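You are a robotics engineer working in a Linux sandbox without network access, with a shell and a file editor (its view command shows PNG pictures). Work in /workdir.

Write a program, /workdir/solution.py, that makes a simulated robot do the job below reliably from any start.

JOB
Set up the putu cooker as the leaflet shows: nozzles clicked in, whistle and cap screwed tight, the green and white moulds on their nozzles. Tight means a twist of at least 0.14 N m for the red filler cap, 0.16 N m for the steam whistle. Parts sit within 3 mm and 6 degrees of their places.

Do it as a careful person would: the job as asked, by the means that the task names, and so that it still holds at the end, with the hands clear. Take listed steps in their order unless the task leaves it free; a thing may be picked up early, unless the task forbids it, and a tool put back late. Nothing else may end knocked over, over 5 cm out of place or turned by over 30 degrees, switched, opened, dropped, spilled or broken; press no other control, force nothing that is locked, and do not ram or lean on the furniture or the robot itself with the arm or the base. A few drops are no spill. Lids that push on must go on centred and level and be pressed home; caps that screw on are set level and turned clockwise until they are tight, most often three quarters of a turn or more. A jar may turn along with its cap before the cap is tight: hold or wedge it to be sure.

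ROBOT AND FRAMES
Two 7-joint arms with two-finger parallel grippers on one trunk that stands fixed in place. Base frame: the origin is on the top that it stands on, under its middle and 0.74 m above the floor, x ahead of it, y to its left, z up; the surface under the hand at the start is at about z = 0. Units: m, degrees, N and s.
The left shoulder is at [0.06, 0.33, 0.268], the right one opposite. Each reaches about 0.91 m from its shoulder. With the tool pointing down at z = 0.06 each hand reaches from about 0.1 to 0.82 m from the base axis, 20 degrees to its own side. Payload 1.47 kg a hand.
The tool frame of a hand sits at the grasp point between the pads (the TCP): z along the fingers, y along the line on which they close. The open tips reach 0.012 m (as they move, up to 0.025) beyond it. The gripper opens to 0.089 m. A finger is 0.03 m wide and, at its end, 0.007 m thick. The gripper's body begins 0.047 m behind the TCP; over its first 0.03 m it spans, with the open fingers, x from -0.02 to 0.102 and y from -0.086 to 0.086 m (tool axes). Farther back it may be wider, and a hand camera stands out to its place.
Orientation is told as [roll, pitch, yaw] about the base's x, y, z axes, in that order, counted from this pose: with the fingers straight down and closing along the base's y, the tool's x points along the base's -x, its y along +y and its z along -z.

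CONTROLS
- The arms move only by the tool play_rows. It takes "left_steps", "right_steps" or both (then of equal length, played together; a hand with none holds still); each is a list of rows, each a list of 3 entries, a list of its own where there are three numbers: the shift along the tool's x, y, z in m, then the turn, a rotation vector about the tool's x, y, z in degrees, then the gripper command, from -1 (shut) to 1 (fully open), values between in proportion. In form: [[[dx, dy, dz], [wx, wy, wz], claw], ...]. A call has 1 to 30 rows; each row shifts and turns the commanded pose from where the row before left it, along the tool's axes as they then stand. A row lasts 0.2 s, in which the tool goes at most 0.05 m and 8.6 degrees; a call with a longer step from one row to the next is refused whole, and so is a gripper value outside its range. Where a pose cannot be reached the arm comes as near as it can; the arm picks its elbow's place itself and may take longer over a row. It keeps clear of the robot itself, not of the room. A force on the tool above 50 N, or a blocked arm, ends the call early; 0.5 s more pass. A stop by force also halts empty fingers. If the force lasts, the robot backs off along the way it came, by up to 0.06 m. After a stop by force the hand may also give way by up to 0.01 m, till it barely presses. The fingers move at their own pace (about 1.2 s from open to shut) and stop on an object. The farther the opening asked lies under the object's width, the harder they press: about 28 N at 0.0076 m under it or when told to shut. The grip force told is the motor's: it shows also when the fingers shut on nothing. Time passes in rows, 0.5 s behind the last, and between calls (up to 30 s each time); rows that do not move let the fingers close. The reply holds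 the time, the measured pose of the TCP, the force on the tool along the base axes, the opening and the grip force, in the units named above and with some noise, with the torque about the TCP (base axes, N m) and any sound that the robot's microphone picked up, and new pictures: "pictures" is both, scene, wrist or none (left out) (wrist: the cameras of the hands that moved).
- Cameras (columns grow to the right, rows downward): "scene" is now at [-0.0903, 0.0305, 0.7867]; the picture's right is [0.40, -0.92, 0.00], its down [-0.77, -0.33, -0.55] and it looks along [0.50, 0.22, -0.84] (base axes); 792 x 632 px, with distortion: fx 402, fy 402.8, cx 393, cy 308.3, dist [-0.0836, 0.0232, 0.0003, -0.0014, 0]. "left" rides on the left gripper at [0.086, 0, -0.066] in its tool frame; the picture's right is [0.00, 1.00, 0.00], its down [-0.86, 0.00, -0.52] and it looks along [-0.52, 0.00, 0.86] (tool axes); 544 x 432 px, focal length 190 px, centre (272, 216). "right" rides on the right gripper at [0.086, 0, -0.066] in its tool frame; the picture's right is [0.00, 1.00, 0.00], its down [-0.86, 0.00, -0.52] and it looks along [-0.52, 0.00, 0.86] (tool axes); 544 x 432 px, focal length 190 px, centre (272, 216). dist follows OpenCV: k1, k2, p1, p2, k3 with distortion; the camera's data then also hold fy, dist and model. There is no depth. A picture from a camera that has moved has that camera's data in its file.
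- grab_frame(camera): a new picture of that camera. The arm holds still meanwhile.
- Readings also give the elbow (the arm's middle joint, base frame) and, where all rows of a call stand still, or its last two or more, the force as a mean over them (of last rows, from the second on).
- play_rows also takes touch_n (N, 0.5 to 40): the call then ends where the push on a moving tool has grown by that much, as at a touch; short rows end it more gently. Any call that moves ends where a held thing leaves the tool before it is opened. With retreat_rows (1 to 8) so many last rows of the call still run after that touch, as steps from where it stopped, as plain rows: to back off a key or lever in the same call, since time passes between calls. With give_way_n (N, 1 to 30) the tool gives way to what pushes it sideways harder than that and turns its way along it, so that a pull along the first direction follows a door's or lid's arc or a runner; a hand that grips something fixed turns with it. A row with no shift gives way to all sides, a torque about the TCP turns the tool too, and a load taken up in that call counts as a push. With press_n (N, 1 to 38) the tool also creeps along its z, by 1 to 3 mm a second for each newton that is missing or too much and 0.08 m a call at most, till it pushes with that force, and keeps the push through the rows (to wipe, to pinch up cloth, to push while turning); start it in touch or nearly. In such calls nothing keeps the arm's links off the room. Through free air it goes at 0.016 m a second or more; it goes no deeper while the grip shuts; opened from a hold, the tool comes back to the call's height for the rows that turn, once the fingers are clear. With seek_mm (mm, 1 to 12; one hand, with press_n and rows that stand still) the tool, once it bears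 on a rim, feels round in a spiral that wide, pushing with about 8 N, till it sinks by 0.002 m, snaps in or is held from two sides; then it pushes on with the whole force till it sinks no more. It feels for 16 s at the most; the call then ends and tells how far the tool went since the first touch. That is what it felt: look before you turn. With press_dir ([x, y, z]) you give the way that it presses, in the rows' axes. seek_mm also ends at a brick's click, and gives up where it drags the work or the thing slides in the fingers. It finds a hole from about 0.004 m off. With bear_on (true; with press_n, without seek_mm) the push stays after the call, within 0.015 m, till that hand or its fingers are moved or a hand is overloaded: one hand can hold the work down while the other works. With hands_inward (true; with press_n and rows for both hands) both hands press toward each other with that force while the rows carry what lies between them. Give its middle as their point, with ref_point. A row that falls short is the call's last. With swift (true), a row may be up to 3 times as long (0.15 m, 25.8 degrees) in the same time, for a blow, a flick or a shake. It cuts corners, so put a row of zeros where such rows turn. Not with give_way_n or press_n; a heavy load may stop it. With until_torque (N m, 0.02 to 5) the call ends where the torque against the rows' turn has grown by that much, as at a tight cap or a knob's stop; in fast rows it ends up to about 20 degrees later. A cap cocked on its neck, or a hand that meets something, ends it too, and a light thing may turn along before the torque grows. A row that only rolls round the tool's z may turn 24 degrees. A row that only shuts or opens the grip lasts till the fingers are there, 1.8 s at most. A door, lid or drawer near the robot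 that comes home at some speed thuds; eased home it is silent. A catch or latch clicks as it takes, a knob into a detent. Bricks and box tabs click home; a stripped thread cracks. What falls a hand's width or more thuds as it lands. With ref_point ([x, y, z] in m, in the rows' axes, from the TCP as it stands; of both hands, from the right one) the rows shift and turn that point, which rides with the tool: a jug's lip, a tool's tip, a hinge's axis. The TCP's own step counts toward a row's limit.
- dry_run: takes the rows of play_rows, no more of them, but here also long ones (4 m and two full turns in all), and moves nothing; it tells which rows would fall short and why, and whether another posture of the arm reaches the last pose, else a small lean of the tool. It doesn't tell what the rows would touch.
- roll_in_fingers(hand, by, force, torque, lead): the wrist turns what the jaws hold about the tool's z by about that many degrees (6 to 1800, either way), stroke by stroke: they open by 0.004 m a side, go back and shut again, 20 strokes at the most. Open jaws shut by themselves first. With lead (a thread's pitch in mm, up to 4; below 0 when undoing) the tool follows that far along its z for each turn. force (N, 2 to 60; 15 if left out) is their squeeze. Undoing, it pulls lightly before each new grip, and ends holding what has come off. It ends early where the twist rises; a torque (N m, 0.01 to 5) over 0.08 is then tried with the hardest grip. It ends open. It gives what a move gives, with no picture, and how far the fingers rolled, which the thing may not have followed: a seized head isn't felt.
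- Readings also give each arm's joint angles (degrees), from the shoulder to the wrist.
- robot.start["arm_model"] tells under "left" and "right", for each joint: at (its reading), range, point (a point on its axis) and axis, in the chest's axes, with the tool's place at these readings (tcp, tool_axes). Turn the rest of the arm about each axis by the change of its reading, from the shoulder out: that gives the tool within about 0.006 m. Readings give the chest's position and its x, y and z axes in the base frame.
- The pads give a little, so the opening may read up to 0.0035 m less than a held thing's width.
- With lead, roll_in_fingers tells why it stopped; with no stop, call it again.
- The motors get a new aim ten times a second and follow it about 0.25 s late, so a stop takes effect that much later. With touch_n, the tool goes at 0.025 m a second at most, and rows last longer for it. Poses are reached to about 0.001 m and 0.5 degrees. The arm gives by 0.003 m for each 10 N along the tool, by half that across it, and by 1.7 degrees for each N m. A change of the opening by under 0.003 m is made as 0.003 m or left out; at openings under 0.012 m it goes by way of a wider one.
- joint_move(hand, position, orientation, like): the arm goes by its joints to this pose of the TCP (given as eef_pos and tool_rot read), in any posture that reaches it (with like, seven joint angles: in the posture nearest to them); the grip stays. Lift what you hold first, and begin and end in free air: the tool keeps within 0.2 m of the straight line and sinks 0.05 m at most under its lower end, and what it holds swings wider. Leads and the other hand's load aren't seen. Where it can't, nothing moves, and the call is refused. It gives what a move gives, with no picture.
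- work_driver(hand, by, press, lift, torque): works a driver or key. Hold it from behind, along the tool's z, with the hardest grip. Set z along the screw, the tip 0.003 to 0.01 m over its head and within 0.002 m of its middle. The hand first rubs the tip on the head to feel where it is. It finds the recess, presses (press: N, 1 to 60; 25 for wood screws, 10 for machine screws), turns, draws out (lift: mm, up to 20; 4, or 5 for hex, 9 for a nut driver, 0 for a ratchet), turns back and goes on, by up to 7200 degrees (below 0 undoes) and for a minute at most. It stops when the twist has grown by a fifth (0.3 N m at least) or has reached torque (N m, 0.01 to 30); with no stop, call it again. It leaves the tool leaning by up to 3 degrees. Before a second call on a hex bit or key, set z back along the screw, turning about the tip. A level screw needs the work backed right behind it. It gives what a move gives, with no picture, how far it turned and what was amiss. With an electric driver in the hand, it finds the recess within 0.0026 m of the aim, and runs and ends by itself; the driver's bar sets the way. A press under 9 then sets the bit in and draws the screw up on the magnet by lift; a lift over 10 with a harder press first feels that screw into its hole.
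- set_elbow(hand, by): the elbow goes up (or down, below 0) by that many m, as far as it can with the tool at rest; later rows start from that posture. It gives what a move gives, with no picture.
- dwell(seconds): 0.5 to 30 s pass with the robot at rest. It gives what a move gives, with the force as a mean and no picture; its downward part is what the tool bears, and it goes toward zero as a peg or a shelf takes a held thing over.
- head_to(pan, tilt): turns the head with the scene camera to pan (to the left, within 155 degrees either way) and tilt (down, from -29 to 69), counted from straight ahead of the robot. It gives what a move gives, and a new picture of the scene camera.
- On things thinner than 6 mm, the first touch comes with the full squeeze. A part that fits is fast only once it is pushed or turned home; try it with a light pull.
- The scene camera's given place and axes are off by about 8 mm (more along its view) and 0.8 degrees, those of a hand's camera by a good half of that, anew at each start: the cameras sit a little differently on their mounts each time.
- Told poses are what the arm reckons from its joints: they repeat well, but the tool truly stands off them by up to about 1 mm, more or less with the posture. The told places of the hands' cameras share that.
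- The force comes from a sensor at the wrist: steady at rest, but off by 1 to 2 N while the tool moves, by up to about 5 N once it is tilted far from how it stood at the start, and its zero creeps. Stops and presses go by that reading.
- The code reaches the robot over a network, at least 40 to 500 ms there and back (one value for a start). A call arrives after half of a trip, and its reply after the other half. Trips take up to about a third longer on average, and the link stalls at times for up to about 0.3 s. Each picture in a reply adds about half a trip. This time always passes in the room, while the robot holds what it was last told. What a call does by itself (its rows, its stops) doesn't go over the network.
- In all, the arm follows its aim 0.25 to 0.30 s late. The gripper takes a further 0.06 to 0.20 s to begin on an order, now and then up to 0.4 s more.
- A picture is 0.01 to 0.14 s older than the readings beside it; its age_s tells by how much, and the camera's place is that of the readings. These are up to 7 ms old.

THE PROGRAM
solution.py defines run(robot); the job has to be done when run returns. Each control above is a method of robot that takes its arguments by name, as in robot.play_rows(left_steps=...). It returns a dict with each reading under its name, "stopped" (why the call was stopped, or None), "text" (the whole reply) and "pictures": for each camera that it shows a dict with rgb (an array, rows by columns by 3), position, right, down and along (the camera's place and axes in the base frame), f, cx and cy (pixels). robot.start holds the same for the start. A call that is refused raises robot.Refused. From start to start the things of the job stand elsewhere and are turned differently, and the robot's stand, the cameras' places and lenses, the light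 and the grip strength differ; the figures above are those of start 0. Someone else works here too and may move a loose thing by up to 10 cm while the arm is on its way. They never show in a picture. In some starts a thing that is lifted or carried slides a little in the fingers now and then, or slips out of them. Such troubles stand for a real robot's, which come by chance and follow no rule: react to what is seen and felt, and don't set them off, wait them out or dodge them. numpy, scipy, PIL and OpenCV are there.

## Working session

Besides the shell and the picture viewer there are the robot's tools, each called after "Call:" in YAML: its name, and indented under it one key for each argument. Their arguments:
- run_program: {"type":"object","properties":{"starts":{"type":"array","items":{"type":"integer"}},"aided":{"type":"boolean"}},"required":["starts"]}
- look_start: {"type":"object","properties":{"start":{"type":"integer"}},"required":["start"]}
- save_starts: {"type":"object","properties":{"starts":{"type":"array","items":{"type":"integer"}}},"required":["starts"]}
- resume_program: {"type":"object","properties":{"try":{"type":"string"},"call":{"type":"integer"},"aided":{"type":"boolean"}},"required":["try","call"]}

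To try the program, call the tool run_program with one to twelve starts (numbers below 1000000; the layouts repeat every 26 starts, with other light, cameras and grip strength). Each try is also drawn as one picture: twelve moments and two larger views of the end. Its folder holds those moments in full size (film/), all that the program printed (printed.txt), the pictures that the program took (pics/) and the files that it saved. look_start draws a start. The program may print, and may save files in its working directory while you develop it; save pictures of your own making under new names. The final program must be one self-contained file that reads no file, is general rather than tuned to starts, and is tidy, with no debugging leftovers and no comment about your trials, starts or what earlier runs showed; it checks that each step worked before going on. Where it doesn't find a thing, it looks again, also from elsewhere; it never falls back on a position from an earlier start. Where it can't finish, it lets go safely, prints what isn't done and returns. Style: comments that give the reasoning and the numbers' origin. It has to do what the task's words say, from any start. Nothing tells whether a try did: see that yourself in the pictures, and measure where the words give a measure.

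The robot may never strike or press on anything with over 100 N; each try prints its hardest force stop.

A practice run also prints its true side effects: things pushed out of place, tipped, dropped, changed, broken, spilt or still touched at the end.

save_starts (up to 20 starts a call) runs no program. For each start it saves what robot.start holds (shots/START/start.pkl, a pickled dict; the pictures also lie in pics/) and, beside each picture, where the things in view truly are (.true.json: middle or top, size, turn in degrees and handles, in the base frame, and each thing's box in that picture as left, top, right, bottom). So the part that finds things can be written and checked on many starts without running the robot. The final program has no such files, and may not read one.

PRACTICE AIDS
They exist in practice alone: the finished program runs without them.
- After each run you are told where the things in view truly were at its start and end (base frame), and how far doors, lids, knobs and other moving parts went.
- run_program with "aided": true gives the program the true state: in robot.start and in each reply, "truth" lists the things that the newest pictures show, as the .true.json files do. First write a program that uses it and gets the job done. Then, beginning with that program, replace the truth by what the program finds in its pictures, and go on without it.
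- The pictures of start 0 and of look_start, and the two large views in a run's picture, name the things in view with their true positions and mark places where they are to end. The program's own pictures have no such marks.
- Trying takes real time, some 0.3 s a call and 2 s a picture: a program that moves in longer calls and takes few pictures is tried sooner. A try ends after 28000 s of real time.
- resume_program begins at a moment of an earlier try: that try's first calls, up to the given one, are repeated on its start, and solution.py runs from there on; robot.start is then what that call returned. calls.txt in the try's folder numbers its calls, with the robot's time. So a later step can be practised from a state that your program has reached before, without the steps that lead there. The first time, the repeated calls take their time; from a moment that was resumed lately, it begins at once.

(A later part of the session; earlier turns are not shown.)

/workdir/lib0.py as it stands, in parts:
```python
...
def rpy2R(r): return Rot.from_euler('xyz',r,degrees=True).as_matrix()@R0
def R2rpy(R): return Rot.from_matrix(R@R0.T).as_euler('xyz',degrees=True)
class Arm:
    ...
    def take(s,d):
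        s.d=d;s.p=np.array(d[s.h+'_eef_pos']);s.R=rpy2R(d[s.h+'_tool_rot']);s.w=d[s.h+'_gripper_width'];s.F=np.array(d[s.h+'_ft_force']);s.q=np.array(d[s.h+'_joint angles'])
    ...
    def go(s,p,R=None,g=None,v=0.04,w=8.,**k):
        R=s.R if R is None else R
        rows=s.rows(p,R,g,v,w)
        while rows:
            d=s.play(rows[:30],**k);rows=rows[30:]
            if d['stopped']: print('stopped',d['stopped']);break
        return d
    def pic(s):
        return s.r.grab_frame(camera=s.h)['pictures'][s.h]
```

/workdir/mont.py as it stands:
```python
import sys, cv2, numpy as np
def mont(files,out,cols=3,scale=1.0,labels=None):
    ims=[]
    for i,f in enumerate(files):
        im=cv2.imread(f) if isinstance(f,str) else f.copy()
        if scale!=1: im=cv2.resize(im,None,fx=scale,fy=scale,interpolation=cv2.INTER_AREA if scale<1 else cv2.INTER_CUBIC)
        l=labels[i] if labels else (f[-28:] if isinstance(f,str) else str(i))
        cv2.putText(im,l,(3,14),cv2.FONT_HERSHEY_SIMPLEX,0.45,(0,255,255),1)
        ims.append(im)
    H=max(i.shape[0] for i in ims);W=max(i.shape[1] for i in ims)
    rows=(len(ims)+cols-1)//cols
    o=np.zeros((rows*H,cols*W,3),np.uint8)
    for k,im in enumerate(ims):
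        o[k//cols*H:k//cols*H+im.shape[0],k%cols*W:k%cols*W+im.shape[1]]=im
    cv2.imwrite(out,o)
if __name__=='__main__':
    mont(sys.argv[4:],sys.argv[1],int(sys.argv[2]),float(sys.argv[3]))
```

View /workdir/v/a.png

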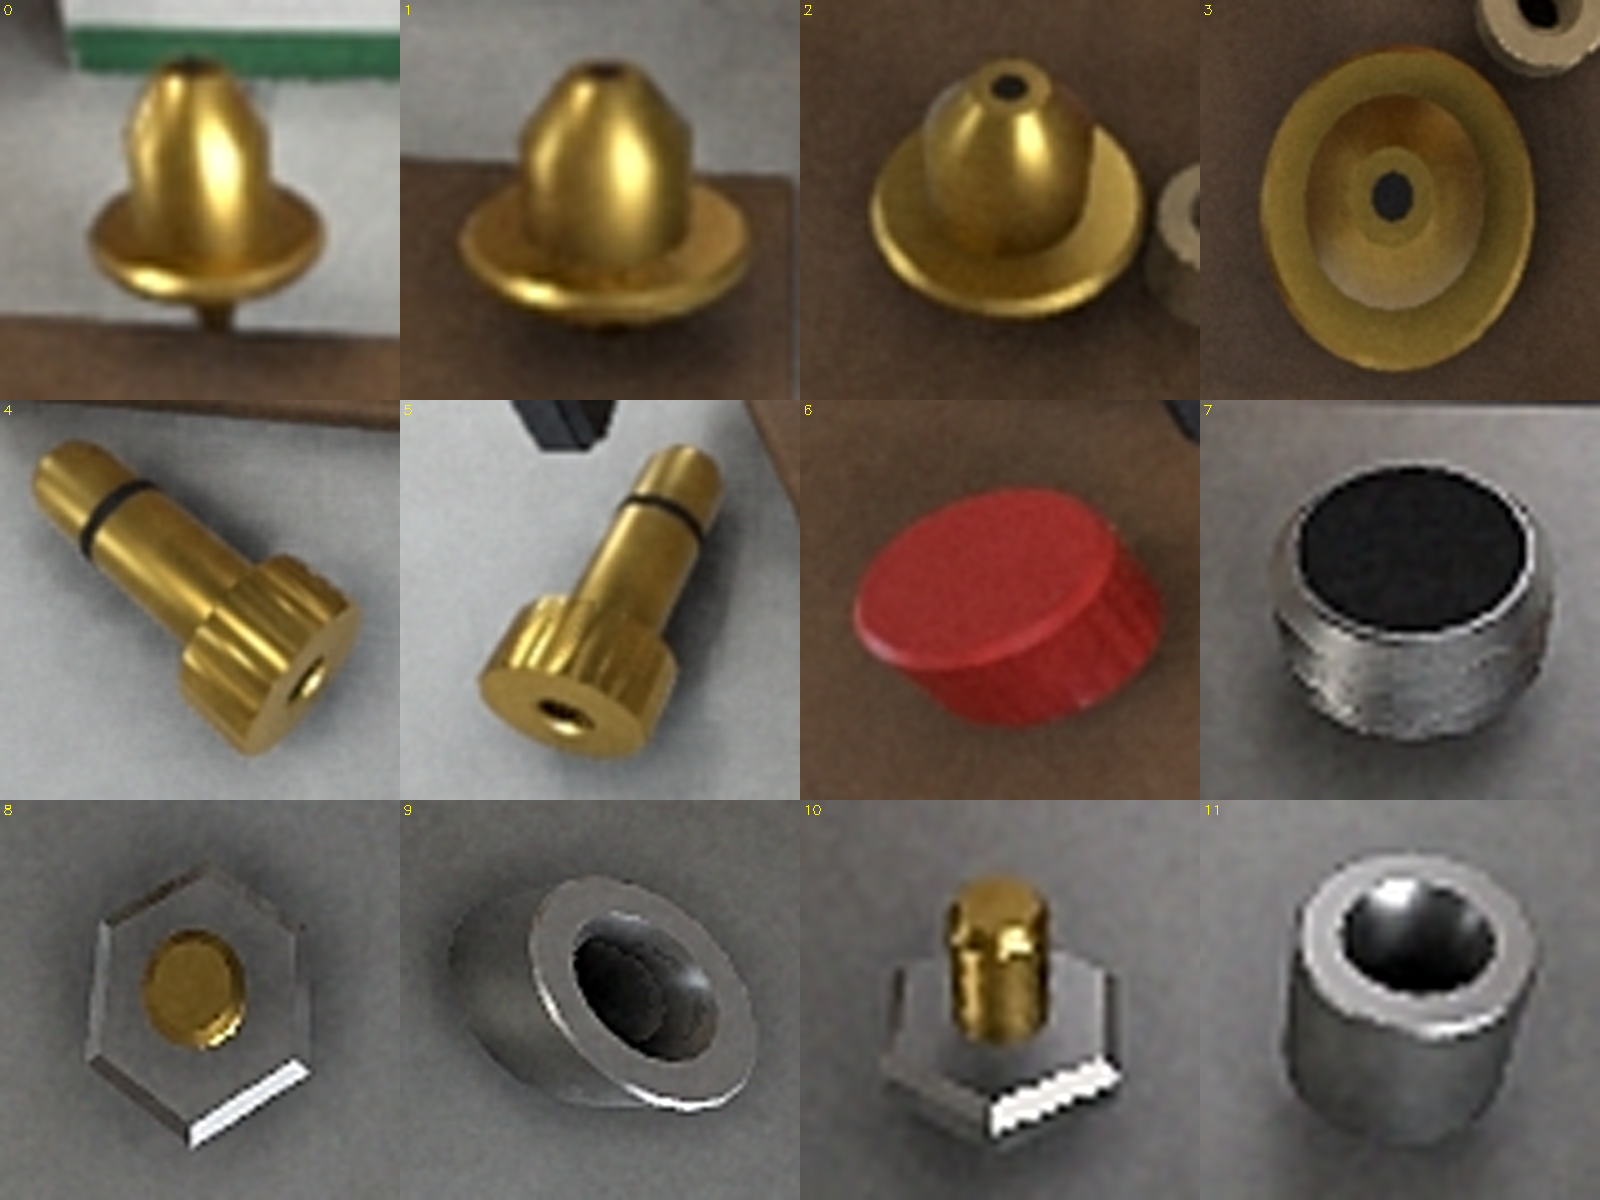

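```bash
cd /workdir; cat >> lib0.py <<'E'
def rodr(a,t):
    K=np.array([[0,-a[2],a[1]],[a[2],0,-a[0]],[-a[1],a[0],0]])
    return np.eye(3)+math.sin(t)*K+(1-math.cos(t))*K@K
class Kin:
    def __init__(s,start,hand):
        m=start['arm_model'][hand];c=np.array(start['chest position']);A=np.array(start['chest axes']).T
        s.q0=np.array(m['at']);s.lo,s.hi=np.array(m['range']).T
        s.pt=np.array(m['point'])@A.T+c;s.ax=np.array(m['axis'])@A.T;s.ax/=np.linalg.norm(s.ax,axis=1)[:,None]
        s.tcp=A@np.array(m['tcp'])+c;s.Rt=Rot.from_matrix(A@np.array(m['tool_axes']).T).as_matrix()
    def fk(s,q):
        R=np.eye(3);t=np.zeros(3);P=[];A=[]
        for i in range(7):
            P.append(R@s.pt[i]+t);A.append(R@s.ax[i])
            r=rodr(s.ax[i],math.radians(q[i]-s.q0[i]));t=R@(s.pt[i]-r@s.pt[i])+t;R=R@r
        return R@s.tcp+t,R@s.Rt,np.array(P),np.array(A)
    def ik(s,p,R,q,it=60):
        q=np.array(q,float)
        for _ in range(it):
            t,Rt,P,A=s.fk(q)
            e=np.r_[p-t,0.25*Rot.from_matrix(R@Rt.T).as_rotvec()]
            if np.linalg.norm(e)<2e-4: return q
            J=np.vstack([np.cross(A,t-P).T,0.25*A.T])
            dq=np.degrees(J.T@np.linalg.solve(J@J.T+1e-4*np.eye(6),e))
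            q=np.clip(q+dq*min(1,20/np.abs(dq).max()),s.lo+2,s.hi-2)
        return None
E
python3 - <<'E'
import pickle
from lib0 import *
np.set_printoptions(precision=4,suppress=True,linewidth=150)
for s in (0,3):
  st=pickle.load(open(f'shots/{s}/start.pkl','rb'))
  for h in ('left','right'):
    k=Kin(st,h)
    t,R,P,A=k.fk([0,0,0,180,0,0,0]);print(s,h,t,R2rpy(R));print(np.c_[P,A]) if s==0 else 0
    print(st[h+'_joint angles'])
k=Kin(pickle.load(open(f'shots/0/start.pkl','rb')),'left')
for q,p in [([-48.0, -27.3, -6.5, 172.0, -5.1, 35.2, 130.3],[0.2101, 0.5296, 0.0708]),([-28.4, -27.2, 36.7, 175.0, 53.9, 17.2, 136.9],[0.3461, 0.3605, 0.0691])]:
    t,R,P,A=k.fk(q);print(t-p,R2rpy(R),P[3])
E
```

```text
0 left [ 0.2661  0.3298 -0.0282] [ -0.0001   0.0088 179.9855]
[[ 0.0601  0.3299  0.268   0.      0.     -1.    ]
 [ 0.0601  0.3299  0.268   0.0002  1.      0.    ]
 [ 0.06    0.3299  0.561   0.     -0.     -1.    ]
 [ 0.1125  0.3299  0.5611  0.0001  1.     -0.    ]
 [ 0.19    0.3299  0.2185 -0.      0.0001  1.    ]
 [ 0.19    0.3299  0.2185  0.0002  1.     -0.    ]
 [ 0.266   0.3298  0.1216 -0.0002 -0.      1.    ]]
[-34.4, -21.0, 4.0, 126.4, 1.4, 74.5, 148.9]
0 right [ 0.2661 -0.3302 -0.0282] [  0.0037  -0.0051 179.9741]
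[[ 0.0599 -0.3301  0.268   0.      0.      1.    ]
 [ 0.0599 -0.3301  0.268   0.0001  1.      0.    ]
 [ 0.06   -0.3301  0.561   0.0001  0.      1.    ]
 [ 0.1125 -0.3301  0.561   0.0003  1.     -0.    ]
 [ 0.19   -0.3301  0.2186  0.     -0.     -1.    ]
 [ 0.19   -0.3301  0.2186  0.0004  1.     -0.    ]
 [ 0.2661 -0.3302  0.1216 -0.0001 -0.0001 -1.    ]]
[46.2, 6.6, 4.5, 92.2, -0.5, 81.2, -129.2]
3 left [ 0.2662  0.3301 -0.0283] [  0.0016   0.0027 179.9938]
[-84.2, -14.3, -1.5, 106.9, -0.4, 87.4, 94.3]
3 right [ 0.2658 -0.3299 -0.0282] [  0.0008  -0.0053 179.9877]
[44.8, 3.8, 4.0, 101.5, -0.4, 74.7, -131.1]
[ 0.     -0.0002 -0.0003] [ 0.0289 -0.0716 -0.1026] [-0.0033  0.2684  0.5524]
[-0.0002  0.0001 -0.0002] [ -0.1093 -16.6122   0.003 ] [-0.01    0.2564  0.5479]
```

```bash
cd /workdir; cat lib0.py > solution.py; cat >> solution.py <<'E'
DATA=[]
def look(A,tag):
    d=A.r.grab_frame(camera=A.h);A.take(d)
    DATA.append(dict(tag=tag,hand=A.h,pic=d['pictures'][A.h],p=A.p,R=A.R,w=A.w,truth=d.get('truth')))
def jm(A,K,p,R):
    p=np.array(p)
    best=None
    b=K.pt[0];az=math.degrees(math.atan2(p[1]-b[1],p[0]-b[0]))*K.ax[0][2]
    for j7 in (-120,0,120):
        q=K.ik(p,R,[az,0,0,130,0,50,j7])
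        if q is not None and (best is None or abs(q[2])+abs(q[4])<abs(best[2])+abs(best[4])): best=q
    try:
        t0=A.d['time_s']
        d=A.r.joint_move(hand=A.h,position=p.tolist(),orientation=R2rpy(R).tolist(),like=best.tolist());A.take(d)
        print(np.round(best),np.round(A.q),np.round(A.p-p,4),round(d['time_s']-t0,1),d['stopped'])
    except A.r.Refused as e: print('refused',np.round(best),e)
def run(robot):
    L=Arm(robot,'left');Rr=Arm(robot,'right');KL=Kin(robot.start,'left');KR=Kin(robot.start,'right')
    Rr.go([0.30,-0.35,0.3],rpy2R([0,0,0]))
    c=np.array([0.381,0.149,0])
    for yaw,off,z in [(0,0.02,0.2),(-90,0.02,0.2),(-180,0.0,0.2),(90,0.02,0.2),(45,0,0.17),(-45,0,0.17),(-135,0,0.17)]:
        R=rpy2R([0,0,yaw]);p=c-R[:,0]*off+[0,0,z]
        jm(L,KL,p+[0,0,0.25-z],R);L.go(p,R);look(L,'boiler')
        L.go(p+R[:,0]*0.06+[0,0,0.135-z],R);look(L,'boiler');L.go(p+[0,0,0.25-z],R)
    for yaw in (0,-90,180,90):
        R=rpy2R([0,0,yaw]);p=np.array([0.34,0.52,0.25])
        jm(L,KL,p,R);L.go(p-[0,0,0.1],R);look(L,'parts')
        L.go(np.array([0.32,0.544,0.075])+0.02*R[:,0],R);look(L,'parts');L.go(p,R)
    for yaw in (0,-90,180,90):
        R=rpy2R([0,0,yaw]);p=np.array([0.195,0.531,0.25])
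        jm(L,KL,p,R);L.go(p-[0,0,0.17],R);look(L,'parts');L.go(p,R)
    R=rpy2R([0,-40,90]);jm(L,KL,[0.4,0.62,0.25],R);L.go([0.473,0.50,0.08],R);look(L,'parts');L.go([0.473,0.43,0.07],R);look(L,'parts')
    L.go([0.3,0.6,0.3])
    for yaw in (0,90,-90):
        R=rpy2R([0,0,yaw]);p=np.array([0.42,-0.106,0.25])
        jm(Rr,KR,p,R);Rr.go(p-[0,0,0.12],R);look(Rr,'moulds');Rr.go(p,R)
    pickle.dump(DATA,open('cal0.pkl','wb'))
E
```

```text
(no output)
```

Call:
run_program:
  starts: [0]
  aided: true

```text
start 0: the program crashed; ended at 11 s after 4 calls; force stops 0; side effects: none; picture: runs/004_start0/film.png
truly, at the start (base frame, m): putu boiler middle [0.381, 0.149, 0.052], turned 88.0 degrees; bamboo mould of green dough middle [0.38, -0.069, 0.042], turned -86.0 degrees; bamboo mould of white dough middle [0.46, -0.064, 0.042], turned -86.0 degrees; bamboo mould of white dough middle [0.465, -0.143, 0.042], turned -86.0 degrees; bamboo mould of green dough middle [0.386, -0.149, 0.042], turned -86.0 degrees; steam nozzle middle [0.405, 0.365, 0.029], turned 83.0 degrees; steam nozzle middle [0.473, 0.493, 0.029], turned 93.0 degrees; steam nozzle middle [0.212, 0.463, 0.029], turned 90.0 degrees; steam nozzle middle [0.32, 0.544, 0.029], turned 48.0 degrees; red filler cap middle [0.305, 0.46, 0.019], turned -83.0 degrees; steam whistle middle [0.195, 0.531, 0.021], turned 69.0 degrees; packed snack box middle [0.651, 0.4, 0.229], turned -90.0 degrees; nozzle board middle [0.329, 0.47, 0.012], turned -95.0 degrees; packed snack box middle [0.655, 0.596, 0.174], turned -87.0 degrees; packed snack box middle [0.661, 0.398, 0.174], turned -92.0 degrees; mould tray middle [0.423, -0.106, 0.007], turned -86.0 degrees
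truly, at the end (base frame, m): putu boiler middle [0.381, 0.149, 0.052], turned 88.0 degrees; bamboo mould of green dough middle [0.38, -0.069, 0.042], turned -86.0 degrees; bamboo mould of white dough middle [0.46, -0.064, 0.042], turned -86.0 degrees; bamboo mould of white dough middle [0.465, -0.143, 0.042], turned -86.0 degrees; bamboo mould of green dough middle [0.386, -0.149, 0.042], turned -86.0 degrees; steam nozzle middle [0.405, 0.365, 0.029], turned 83.0 degrees; steam nozzle middle [0.473, 0.493, 0.029], turned 93.0 degrees; steam nozzle middle [0.212, 0.463, 0.029], turned 90.0 degrees; steam nozzle middle [0.32, 0.544, 0.029], turned 48.0 degrees; red filler cap middle [0.305, 0.46, 0.019], turned -83.0 degrees; mould tray middle [0.423, -0.106, 0.007], turned -86.0 degrees; leaflet middle [0.653, -0.074, 0.133], turned -90.0 degrees; packed snack box middle [0.651, 0.4, 0.229], turned -90.0 degrees; packed snack box middle [0.661, 0.398, 0.174], turned -92.0 degrees; nozzle board middle [0.329, 0.47, 0.012], turned -95.0 degrees; red checked towel middle [0.101, -0.532, 0.023], its own corners [[0.197, -0.478, 0.01], [0.129, -0.556, 0.001], [0.009, -0.62, 0.001], [0.134, -0.478, 0.02]], 20% lying open
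[  29.  -17.   -1.  131.   -0.   66. -152.] [  31.  -17.   -3.  131.   -1.   66. -151.] [-0.0005  0.      0.0003] 9.8 None
Traceback (most recent call last):
  File "solution.py", line 78, in run
    jm(L,KL,p+[0,0,0.25-z],R);L.go(p,R);look(L,'boiler')
                                        ~~~~^^^^^^^^^^^^
  File "solution.py", line 58, in look
    d=A.r.grab_frame(camera=A.h);A.take(d)
                                 ~~~~~~^^^
  File "solution.py", line 10, in take
    s.d=d;s.p=np.array(d[s.h+'_eef_pos']);s.R=rpy2R(d[s.h+'_tool_rot']);s.w=d[s.h+'_gripper_width'];s.F=np.array(d[s.h+'_ft_force']);s.q=np.array(d[s.h+'_joint angles'])
                       ~^^^^^^^^^^^^^^^^
KeyError: 'left_eef_pos'
```

```bash
cd /workdir; sed -i 's/d=A.r.grab_frame(camera=A.h);A.take(d)/d=A.r.grab_frame(camera=A.h)/' solution.py
```

```text
(no output)
```

Call:
run_program:
  starts: [0]
  aided: true

```text
start 0: the program ran to its end; ended at 146 s after 101 calls; force stops 0; side effects: none; picture: runs/005_start0/film.png
truly, at the start (base frame, m): putu boiler middle [0.381, 0.149, 0.052], turned 88.0 degrees; bamboo mould of green dough middle [0.38, -0.069, 0.042], turned -86.0 degrees; bamboo mould of white dough middle [0.46, -0.064, 0.042], turned -86.0 degrees; bamboo mould of white dough middle [0.465, -0.143, 0.042], turned -86.0 degrees; bamboo mould of green dough middle [0.386, -0.149, 0.042], turned -86.0 degrees; steam nozzle middle [0.405, 0.365, 0.029], turned 83.0 degrees; steam nozzle middle [0.473, 0.493, 0.029], turned 93.0 degrees; steam nozzle middle [0.212, 0.463, 0.029], turned 90.0 degrees; steam nozzle middle [0.32, 0.544, 0.029], turned 48.0 degrees; red filler cap middle [0.305, 0.46, 0.019], turned -83.0 degrees; steam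 whistle middle [0.195, 0.531, 0.021], turned 69.0 degrees; packed snack box middle [0.651, 0.4, 0.229], turned -90.0 degrees; nozzle board middle [0.329, 0.47, 0.012], turned -95.0 degrees; packed snack box middle [0.655, 0.596, 0.174], turned -87.0 degrees; packed snack box middle [0.661, 0.398, 0.174], turned -92.0 degrees; mould tray middle [0.423, -0.106, 0.007], turned -86.0 degrees
truly, at the end (base frame, m): putu boiler middle [0.381, 0.149, 0.052], turned 88.0 degrees; bamboo mould of green dough middle [0.38, -0.069, 0.042], turned -86.0 degrees; bamboo mould of white dough middle [0.46, -0.064, 0.042], turned -86.0 degrees; bamboo mould of white dough middle [0.465, -0.143, 0.042], turned -86.0 degrees; bamboo mould of green dough middle [0.386, -0.149, 0.042], turned -86.0 degrees; steam nozzle middle [0.405, 0.365, 0.029], turned 83.0 degrees; steam nozzle middle [0.473, 0.493, 0.029], turned 93.0 degrees; steam nozzle middle [0.212, 0.463, 0.029], turned 90.0 degrees; steam nozzle middle [0.374, 0.552, 0.026], turned 131.0 degrees; red filler cap middle [0.305, 0.46, 0.019], turned -83.0 degrees; steam whistle middle [0.162, 0.557, 0.011], turned -48.0 degrees; mould tray middle [0.423, -0.106, 0.007], turned -86.0 degrees; leaflet middle [0.653, -0.074, 0.133], turned -90.0 degrees; nozzle board middle [0.329, 0.47, 0.012], turned -95.0 degrees; packed snack box middle [0.655, 0.596, 0.174], turned -87.0 degrees; packed snack box middle [0.659, 0.785, 0.229], turned -87.0 degrees
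[  29.  -17.   -1.  131.   -0.   66. -152.] [  31.  -17.   -2.  130.   -1.   66. -151.] [ 0.0004 -0.0003  0.0003] 9.7 None
[ 32. -18.  -0. 132.  -0.  66. 122.] [ 29. -18.   3. 132.   1.  66. 122.] [-0.0003 -0.0001  0.    ] 6.2 None
[ 28. -20.   1. 134.   0.  67.  29.] [ 30. -20.  -0. 134.  -0.  67.  29.] [ 0.0001  0.0006 -0.0001] 2.6 None
[ 23. -22.   3. 135.   1.  67. -64.] [ 24. -22.   3. 135.   1.  67. -64.] [ 0.      0.     -0.0004] 2.7 None
[  29.  -20.    0.  134.    0.   67. -106.] [  32.  -20.   -2.  134.   -1.   67. -105.] [ 0.0001 -0.0002 -0.0002] 1.6 None
[ 27. -20.   2. 134.   1.  67. 164.] [ 24. -21.   5. 134.   2.  66. 163.] [ 0.0001  0.0002 -0.0001] 6.1 None
[ 32. -20.  -2. 134.  -1.  67.  75.] [ 32. -20.  -3. 134.  -1.  67.  75.] [-0.0002  0.0003 -0.0003] 2.6 None
[-35. -27.   1. 139.   0.  68. 145.] [-36. -27.   1. 139.   1.  68. 145.] [-0.0003  0.0003  0.0002] 2.3 None
[-38. -27.   3. 139.   2.  68.  54.] [-37. -27.   3. 138.   1.  68.  55.] [-0.0005 -0.0003 -0.0001] 2.6 None
[-32. -27.  -2. 139.  -1.  68. -34.] [-31. -27.  -2. 139.  -1.  68. -33.] [-0.0002 -0.0006  0.0003] 2.6 None
[ -34.  -27.   -0.  139.   -0.   68. -124.] [ -31.  -27.   -2.  139.   -1.   68. -124.] [-0.0002  0.     -0.0003] 2.7 None
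[-57. -49.   0. 152.   0.  77. 124.] [-56. -49.   0. 152.   0.  76. 124.] [ 0.0001 -0.0003 -0.0001] 5.7 None
[-59. -49.   2. 152.   2.  77.  32.] [-58. -49.   2. 152.   1.  76.  33.] [0.     0.0002 0.0003] 2.6 None
[-51. -49.  -4. 152.  -3.  77. -53.] [-51. -49.  -4. 152.  -3.  77. -53.] [ 0.     -0.0001  0.0001] 2.6 None
[ -54.  -49.   -2.  152.   -1.   77. -145.] [ -50.  -49.   -5.  152.   -4.   77. -142.] [ 0.0002 -0.0001  0.    ] 2.6 None
[-32. -17.   4. 140. -48.  47. -87.] [-31. -16.   4. 139. -48.  48. -87.] [ 0.0002 -0.0001 -0.0002] 1.9 None
[  32.   -9.   -1.  124.   -0.   66. -148.] [  32.  -10.   -0.  124.   -0.   66. -148.] [-0.0004  0.      0.0001] 123.5 None
[ 32.  -9.   0. 124.  -0.  66. 122.] [ 30. -10.   2. 124.   0.  66. 121.] [-0.0004  0.     -0.0004] 6.1 None
[ 34.  -9.  -2. 124.  -0.  66. -58.] [ 33. -10.  -1. 124.  -0.  66. -58.] [-0.0002 -0.0005  0.0002] 4.3 None
```

```bash
cd /workdir; ls runs/005_start0; python3 - <<'E'
import cv2,glob,pickle
from mont import mont
D=pickle.load(open('runs/005_start0/cal0.pkl','rb'))
print(len(D))
ims=[cv2.rotate(d['pic']['rgb'][:,:,::-1].copy(),cv2.ROTATE_180) for d in D]
mont(ims[14:],'v/a.png',5,0.7,[str(i) for i in range(14,len(D))])
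for i,d in enumerate(D):
    if d['truth']: print(i,[(t['name'][-7:],t['centre'],t['tilt']) for t in d['truth'] if ('whistle' in t['name'] or 'steam noz' in t['name'] and t['centre'][1]>0.53)]) if i>12 else 0
E
```

```text
cal0.pkl
calls.txt
film
film.png
pics
printed.txt
solution.py
31
13 [(' nozzle', [0.32, 0.544, 0.029], 0)]
14 [(' nozzle', [0.32, 0.544, 0.029], 0), ('whistle', [0.195, 0.531, 0.021], 97)]
15 [(' nozzle', [0.376, 0.553, 0.026], 127), ('whistle', [0.173, 0.544, 0.013], 92)]
16 [(' nozzle', [0.374, 0.552, 0.026], 123), ('whistle', [0.162, 0.557, 0.011], 96)]
17 [(' nozzle', [0.374, 0.552, 0.026], 123), ('whistle', [0.162, 0.557, 0.011], 96)]
18 [(' nozzle', [0.374, 0.552, 0.026], 123), ('whistle', [0.162, 0.557, 0.011], 96)]
19 [(' nozzle', [0.374, 0.552, 0.026], 123), ('whistle', [0.162, 0.557, 0.011], 96)]
20 [(' nozzle', [0.374, 0.552, 0.026], 123), ('whistle', [0.162, 0.557, 0.011], 96)]
21 [(' nozzle', [0.374, 0.552, 0.026], 123), ('whistle', [0.162, 0.557, 0.011], 96)]
22 [(' nozzle', [0.374, 0.552, 0.026], 123), ('whistle', [0.162, 0.557, 0.011], 96)]
23 [(' nozzle', [0.374, 0.552, 0.026], 123), ('whistle', [0.162, 0.557, 0.011], 96)]
24 [(' nozzle', [0.374, 0.552, 0.026], 123), ('whistle', [0.162, 0.557, 0.011], 96)]
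25 [(' nozzle', [0.374, 0.552, 0.026], 123), ('whistle', [0.162, 0.557, 0.011], 96)]
26 [(' nozzle', [0.374, 0.552, 0.026], 123)]
27 [(' nozzle', [0.374, 0.552, 0.026], 123), ('whistle', [0.162, 0.557, 0.011], 96)]
28 [(' nozzle', [0.374, 0.552, 0.026], 123), ('whistle', [0.162, 0.557, 0.011], 96)]
29 [(' nozzle', [0.374, 0.552, 0.026], 123), ('whistle', [0.162, 0.557, 0.011], 96)]
30 [(' nozzle', [0.374, 0.552, 0.026], 123), ('whistle', [0.162, 0.557, 0.011], 96)]
```

View /workdir/v/a.png

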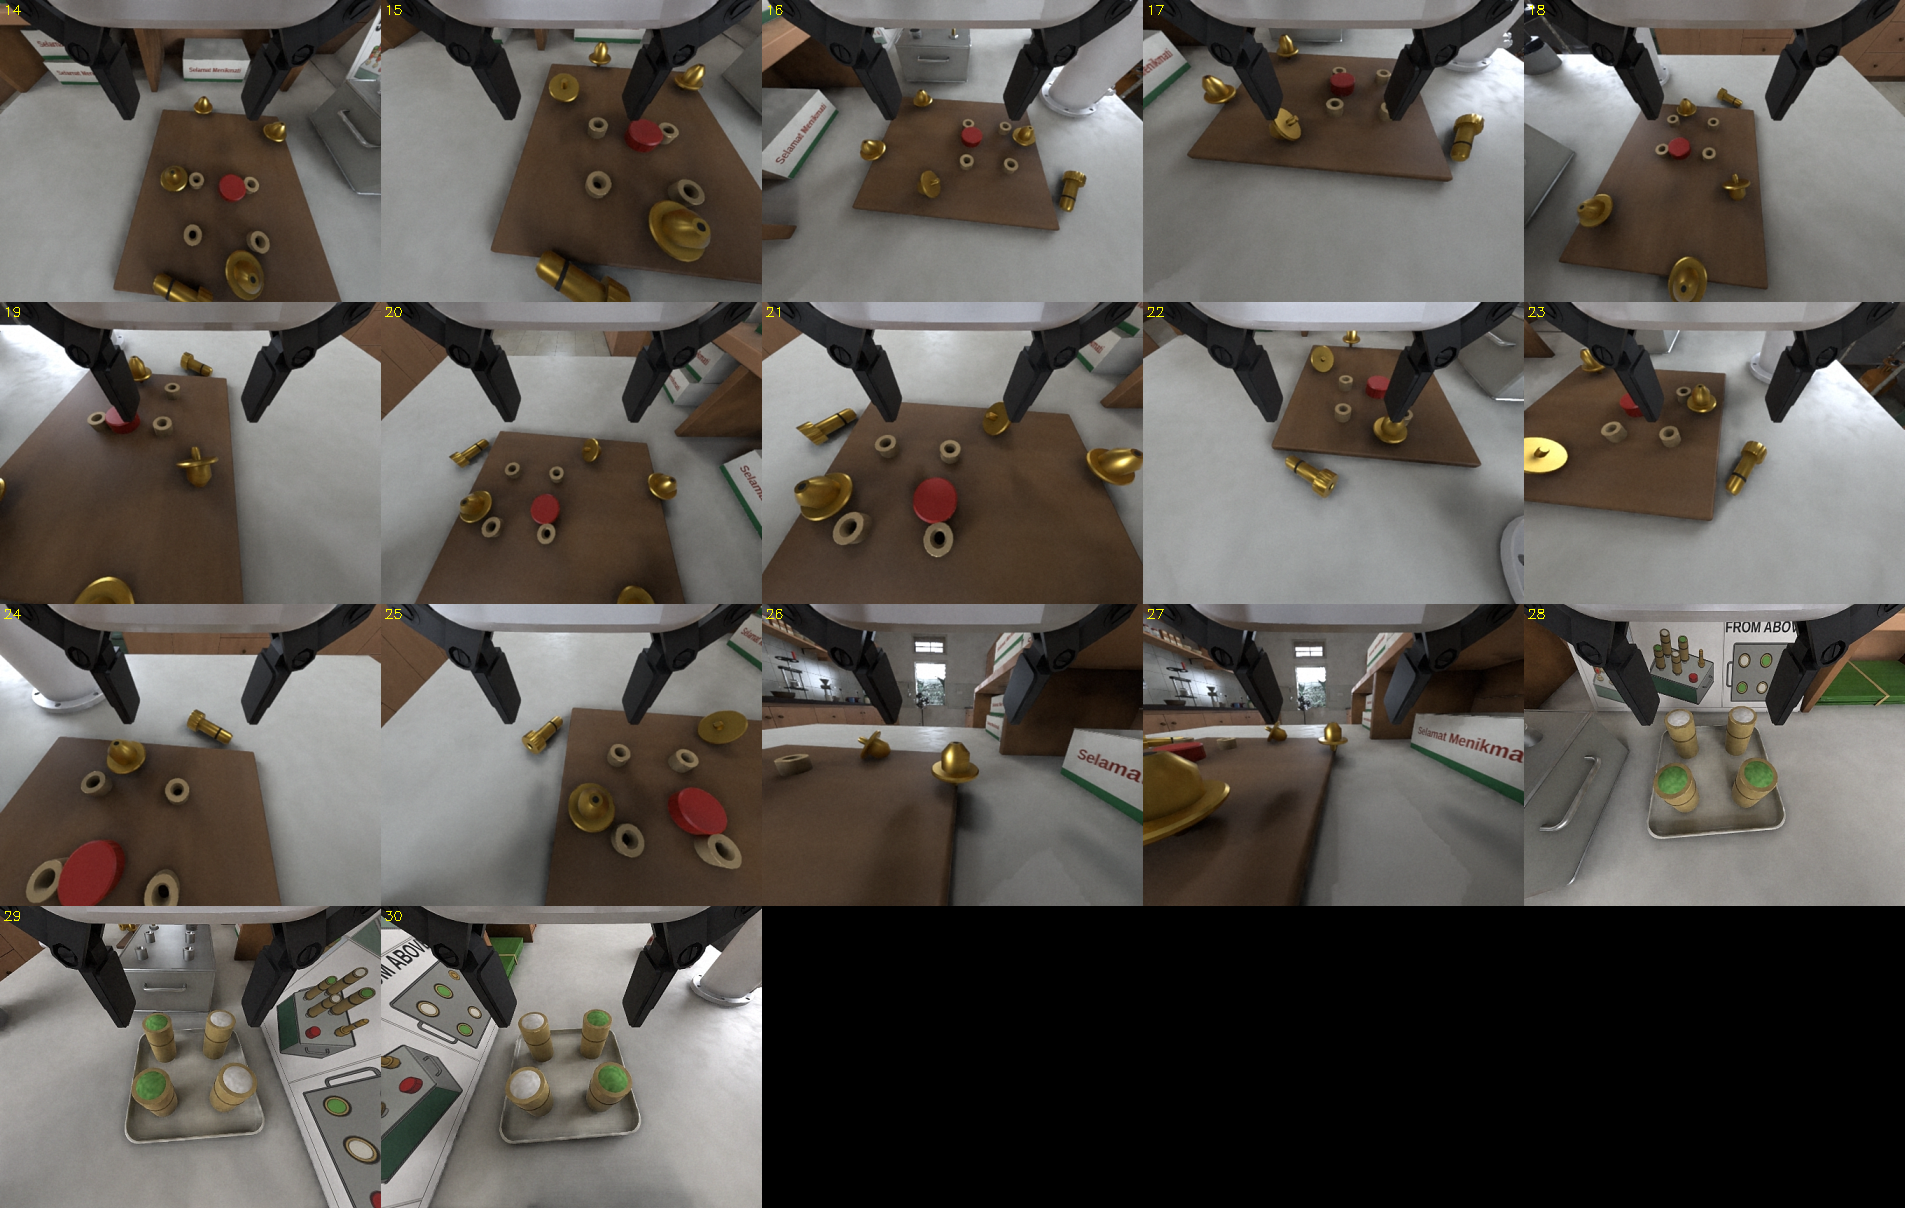

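```bash
cd /workdir; mkdir -p data; cp runs/005_start0/cal0.pkl data/; python3 - <<'E'
import pickle
for s in range(16):
    d=pickle.load(open(f'shots/{s}/start.pkl','rb'))
    print(s,[(c,p['f'],p['cx'],p['cy'],p.get('dist'),p['rgb'].shape[:2]) for c,p in d['pictures'].items() if c!='scene' or s<3])
E
cat > geo1.py <<'E'
import pickle,cv2,numpy as np
from lib0 import *
from scipy.optimize import least_squares
from scipy.ndimage import map_coordinates
from mont import mont
np.set_printoptions(precision=4,suppress=True,linewidth=150)
D=pickle.load(open('data/cal0.pkl','rb'))[:14]
def proj(pic,X,c=np.zeros(6)):
    M=np.array([pic['right'],pic['down'],pic['along']])
    Y=((X-pic['position'])@M.T-c[:3])@Rot.from_rotvec(c[3:]).as_matrix()
    return Y[...,:2]/Y[...,2:]*pic['f']+[pic['cx'],pic['cy']]
def back(pic,uv,z):
    M=np.array([pic['right'],pic['down'],pic['along']])
    r=np.r_[(np.array(uv)-[pic['cx'],pic['cy']])/pic['f'],1]@M
    return pic['position']+r*(z-pic['position'][2])/r[2]
if __name__=='__main__':
    ims=[]
    for d in D[::2][:6]:
        u,v=np.meshgrid(np.arange(-0.14,0.14,0.0005),np.arange(0.1,-0.1,-0.0005))
        y=np.radians(88);X=np.stack([0.381+u*np.cos(y)-v*np.sin(y),0.149+u*np.sin(y)+v*np.cos(y),0*u+0.1],-1)
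        uv=proj(d['pic'],X).astype(np.float32)
        im=cv2.remap(d['pic']['rgb'][:,:,::-1],uv[...,0],uv[...,1],cv2.INTER_CUBIC)
        for a in (-0.08,0,0.08):
            for b in (-0.045,0.045): cv2.drawMarker(im,(int(280+a*2000),int(200-b*2000)),(0,0,255),0,10)
        ims.append(im)
    mont(ims,'v/a.png',3)
E
python3 geo1.py
```

```text
0 [('scene', 402.0, 393.0, 308.3, array([-0.0836,  0.0232,  0.0003, -0.0014,  0.    ]), (632, 792)), ('right', 190.2, 272.0, 216.0, None, (432, 544)), ('left', 190.2, 272.0, 216.0, None, (432, 544))]
1 [('scene', 417.0, 393.0, 308.3, array([-0.0836,  0.0232,  0.0003, -0.0014,  0.    ]), (632, 792)), ('right', 190.2, 272.0, 216.0, None, (432, 544)), ('left', 190.2, 272.0, 216.0, None, (432, 544))]
2 [('scene', 428.3, 393.0, 308.3, array([-0.0836,  0.0232,  0.0003, -0.0014,  0.    ]), (632, 792)), ('right', 190.2, 272.0, 216.0, None, (432, 544)), ('left', 190.2, 272.0, 216.0, None, (432, 544))]
3 [('right', 190.2, 272.0, 216.0, None, (432, 544)), ('left', 190.2, 272.0, 216.0, None, (432, 544))]
4 [('right', 190.2, 272.0, 216.0, None, (432, 544)), ('left', 190.2, 272.0, 216.0, None, (432, 544))]
5 [('right', 190.2, 272.0, 216.0, None, (432, 544)), ('left', 190.2, 272.0, 216.0, None, (432, 544))]
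6 [('right', 190.2, 272.0, 216.0, None, (432, 544)), ('left', 190.2, 272.0, 216.0, None, (432, 544))]
7 [('right', 190.2, 272.0, 216.0, None, (432, 544)), ('left', 190.2, 272.0, 216.0, None, (432, 544))]
8 [('right', 190.2, 272.0, 216.0, None, (432, 544)), ('left', 190.2, 272.0, 216.0, None, (432, 544))]
9 [('right', 190.2, 272.0, 216.0, None, (432, 544)), ('left', 190.2, 272.0, 216.0, None, (432, 544))]
10 [('right', 190.2, 272.0, 216.0, None, (432, 544)), ('left', 190.2, 272.0, 216.0, None, (432, 544))]
11 [('right', 190.2, 272.0, 216.0, None, (432, 544)), ('left', 190.2, 272.0, 216.0, None, (432, 544))]
12 [('right', 190.2, 272.0, 216.0, None, (432, 544)), ('left', 190.2, 272.0, 216.0, None, (432, 544))]
13 [('right', 190.2, 272.0, 216.0, None, (432, 544)), ('left', 190.2, 272.0, 216.0, None, (432, 544))]
14 [('right', 190.2, 272.0, 216.0, None, (432, 544)), ('left', 190.2, 272.0, 216.0, None, (432, 544))]
15 [('right', 190.2, 272.0, 216.0, None, (432, 544)), ('left', 190.2, 272.0, 216.0, None, (432, 544))]
```

View /workdir/v/a.png

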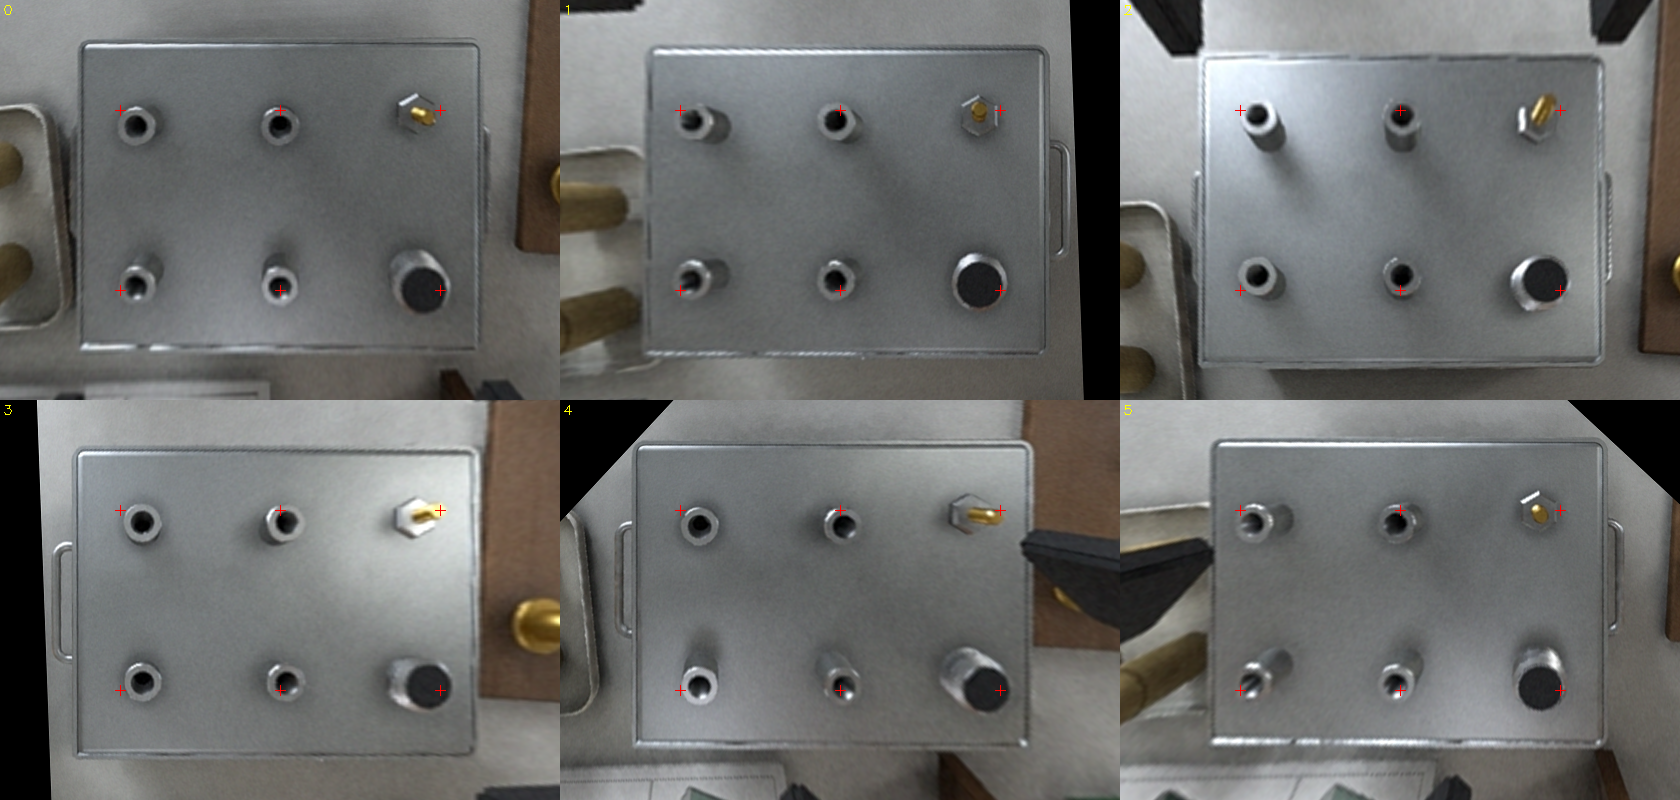

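```bash
cd /workdir; cat > geo2.py <<'E'
from geo1 import *
names='x y yaw su sv sz ri ro nu nv nz nr'.split()
g=np.array([0.381,0.149,np.radians(88),0.07,0.04,0.1,0.0058,0.0095,0.07,-0.042,0.1,0.011]+[0]*6+[0,0])
t=np.linspace(0,2*np.pi,32,endpoint=False)
def circles(g):
    x,y,yaw,su,sv,sz,ri,ro,nu,nv,nz,nr=g[:12]
    C=[(a,b,sz,r,s) for a in (-su,0) for b in (-sv,sv) for r,s in ((ri,1),(ro,0))]+[(nu,nv,nz,nr,1)]
    R=Rot.from_euler('z',yaw).as_matrix();P=[];N=[];S=[]
    for u,v,z,r,s in C:
        n=np.c_[np.cos(t),np.sin(t),0*t];P.append((n*r+[u,v,z])@R.T+[x,y,0]);N.append(n@R.T);S+= [s]*len(t)
    return np.vstack(P),np.vstack(N),np.array(S)
def fmask(d):
    gr=d['pic']['rgb'].max(2);m=np.zeros(gr.shape,np.uint8)
    cv2.fillPoly(m,[np.array([[0,432],[0,380],[85,335],[170,255],[202,255],[202,432]]),np.array([[544,432],[544,380],[459,335],[374,255],[342,255],[342,432]]),np.array([[0,385],[544,385],[544,432],[0,432]])],1)
    return m
G=[cv2.GaussianBlur(d['pic']['rgb'].astype(np.float32).mean(2),(0,0),0.7) for d in D]
for it,rng in enumerate([0.004,0.003,0.002,0.0015,0.0012,0.001,0.001,0.001,0.001]):
    P,N,S=circles(g);obs=[]
    for d,gr in zip(D,G):
        uv=proj(d['pic'],P,g[12:18])+g[18:20];T=np.c_[-N[:,1],N[:,0],N[:,2]]
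        tn=proj(d['pic'],P+1e-4*T,g[12:18])+g[18:20]-uv;n=np.c_[tn[:,1],-tn[:,0]];n/=np.linalg.norm(n,axis=1)[:,None]
        o=((proj(d['pic'],P+1e-4*N,g[12:18])+g[18:20]-uv)*n).sum(1)/1e-4;n*=np.sign(o)[:,None];o=np.abs(o)
        s=np.linspace(-1,1,41)[None]*(rng*o)[:,None];Q=uv[:,None]+s[...,None]*n[:,None]
        f=lambda k:map_coordinates(gr,[Q[...,1]+k*n[:,None,1],Q[...,0]+k*n[:,None,0]],order=3,mode='nearest')
        e=f(.5)-f(-.5);e=np.where(S[:,None]==1,e,np.abs(e));k=e.argmax(1)
        ok=(k>0)&(k<40)&(e.max(1)>6)&(uv>4).all(1)&(uv<[540,428]).all(1)
        ok[ok]&=fmask(d)[uv[ok,1].astype(int),uv[ok,0].astype(int)]==0
        if it<2: ok&=S==1
        obs.append((ok,Q[np.arange(len(k)),k][ok],n[ok]))
    free=[0,1,2,12,13,14,15,16,17] if it<3 else list(range(18))
    def res(p):
        h=g.copy();h[free]=p;P,_,_=circles(h)
        return np.concatenate([((proj(d['pic'],P[ok],h[12:18])+h[18:20]-q)*n).sum(1) for d,(ok,q,n) in zip(D,obs)])
    r=least_squares(res,g[free],loss='cauchy',f_scale=0.5,x_scale=1e-3);g[free]=r.x
    print(len(r.fun),np.median(np.abs(r.fun)))
print(dict(zip(names,np.round(g[:12],5).tolist())),np.degrees(g[2]),g[12:15],np.degrees(g[15:18]),g[18:])
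np.save('data/cal0.npy',g)
ims=[]
for d in D[1::2][:4]+D[::2][:2]:
    im=cv2.resize(d['pic']['rgb'][:,:,::-1],None,fx=4,fy=4,interpolation=cv2.INTER_CUBIC)
    P,N,S=circles(g);uv=proj(d['pic'],P,g[12:18])
    for q in uv: cv2.circle(im,tuple(((q+.5)*4-.5).round().astype(int).tolist()),0,(0,0,255),2)
    c=np.clip((uv[-32:].mean(0)*4).astype(int),300,[1876,1428]);ims.append(im[c[1]-300:c[1]+300,c[0]-300:c[0]+300])
mont(ims,'v/a.png',3)
E
python3 geo2.py
```

```text
1800 0.9184872281086629
1895 0.7092363294411548
2796 0.6013775301765636
2659 0.2848853927154866
2951 0.2801417911443549
2871 0.27226295168534087
2870 0.27135188712550484
2869 0.26910983821722084
2871 0.2695253521966987
{'x': 0.38151, 'y': 0.14914, 'yaw': 1.53804, 'su': 0.07183, 'sv': 0.03993, 'sz': 0.11521, 'ri': 0.00551, 'ro': 0.0094, 'nu': 0.07184, 'nv': -0.04207, 'nz': 0.11436, 'nr': 0.01128} 88.12343994438223 [ 0.0014  0.0052 -0.0139] [-0.0952 -0.2213 -0.2931] [0. 0.]
```

```bash
cd /workdir; cat > col.py <<'E'
import pickle,cv2,numpy as np
from mont import mont
def chroma(rgb):
    im=cv2.GaussianBlur(rgb.astype(np.float32),(0,0),0.7)+6
    l=np.log(im);a=l[...,0]-l[...,1];b=l[...,1]-l[...,2]
    w=np.array([0.03,0.03]);br=im.mean(2)>60
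    for r in (0.2,0.12,0.08,0.06):
        m=br&(np.hypot(a-w[0],b-w[1])<r);w=np.array([np.median(a[m]),np.median(b[m])])
    return a-w[0],b-w[1],w
if __name__=='__main__':
    ims=[]
    for s in [1,2,5,6,7,9,12,13]:
        d=pickle.load(open(f'shots/{s}/start.pkl','rb'))
        rgb=d['pictures']['left']['rgb'][:260,100:440];a,b,w=chroma(rgb);print(s,w)
        y=np.clip((b-0.0*a)*200,0,255).astype(np.uint8)
        ims+=[rgb[:,:,::-1].copy(),cv2.applyColorMap(y,cv2.COLORMAP_JET)]
    mont(ims,'v/a.png',4,1.3)
E
python3 col.py
```

```text
1 [0.02569532 0.08213091]
2 [0.04293299 0.09731078]
5 [0.07485008 0.13563776]
6 [0.00603485 0.03437805]
7 [-0.03096533  0.02856588]
9 [-0.04099083  0.01282549]
12 [0.05360222 0.09132242]
13 [0.06591558 0.08601189]
```

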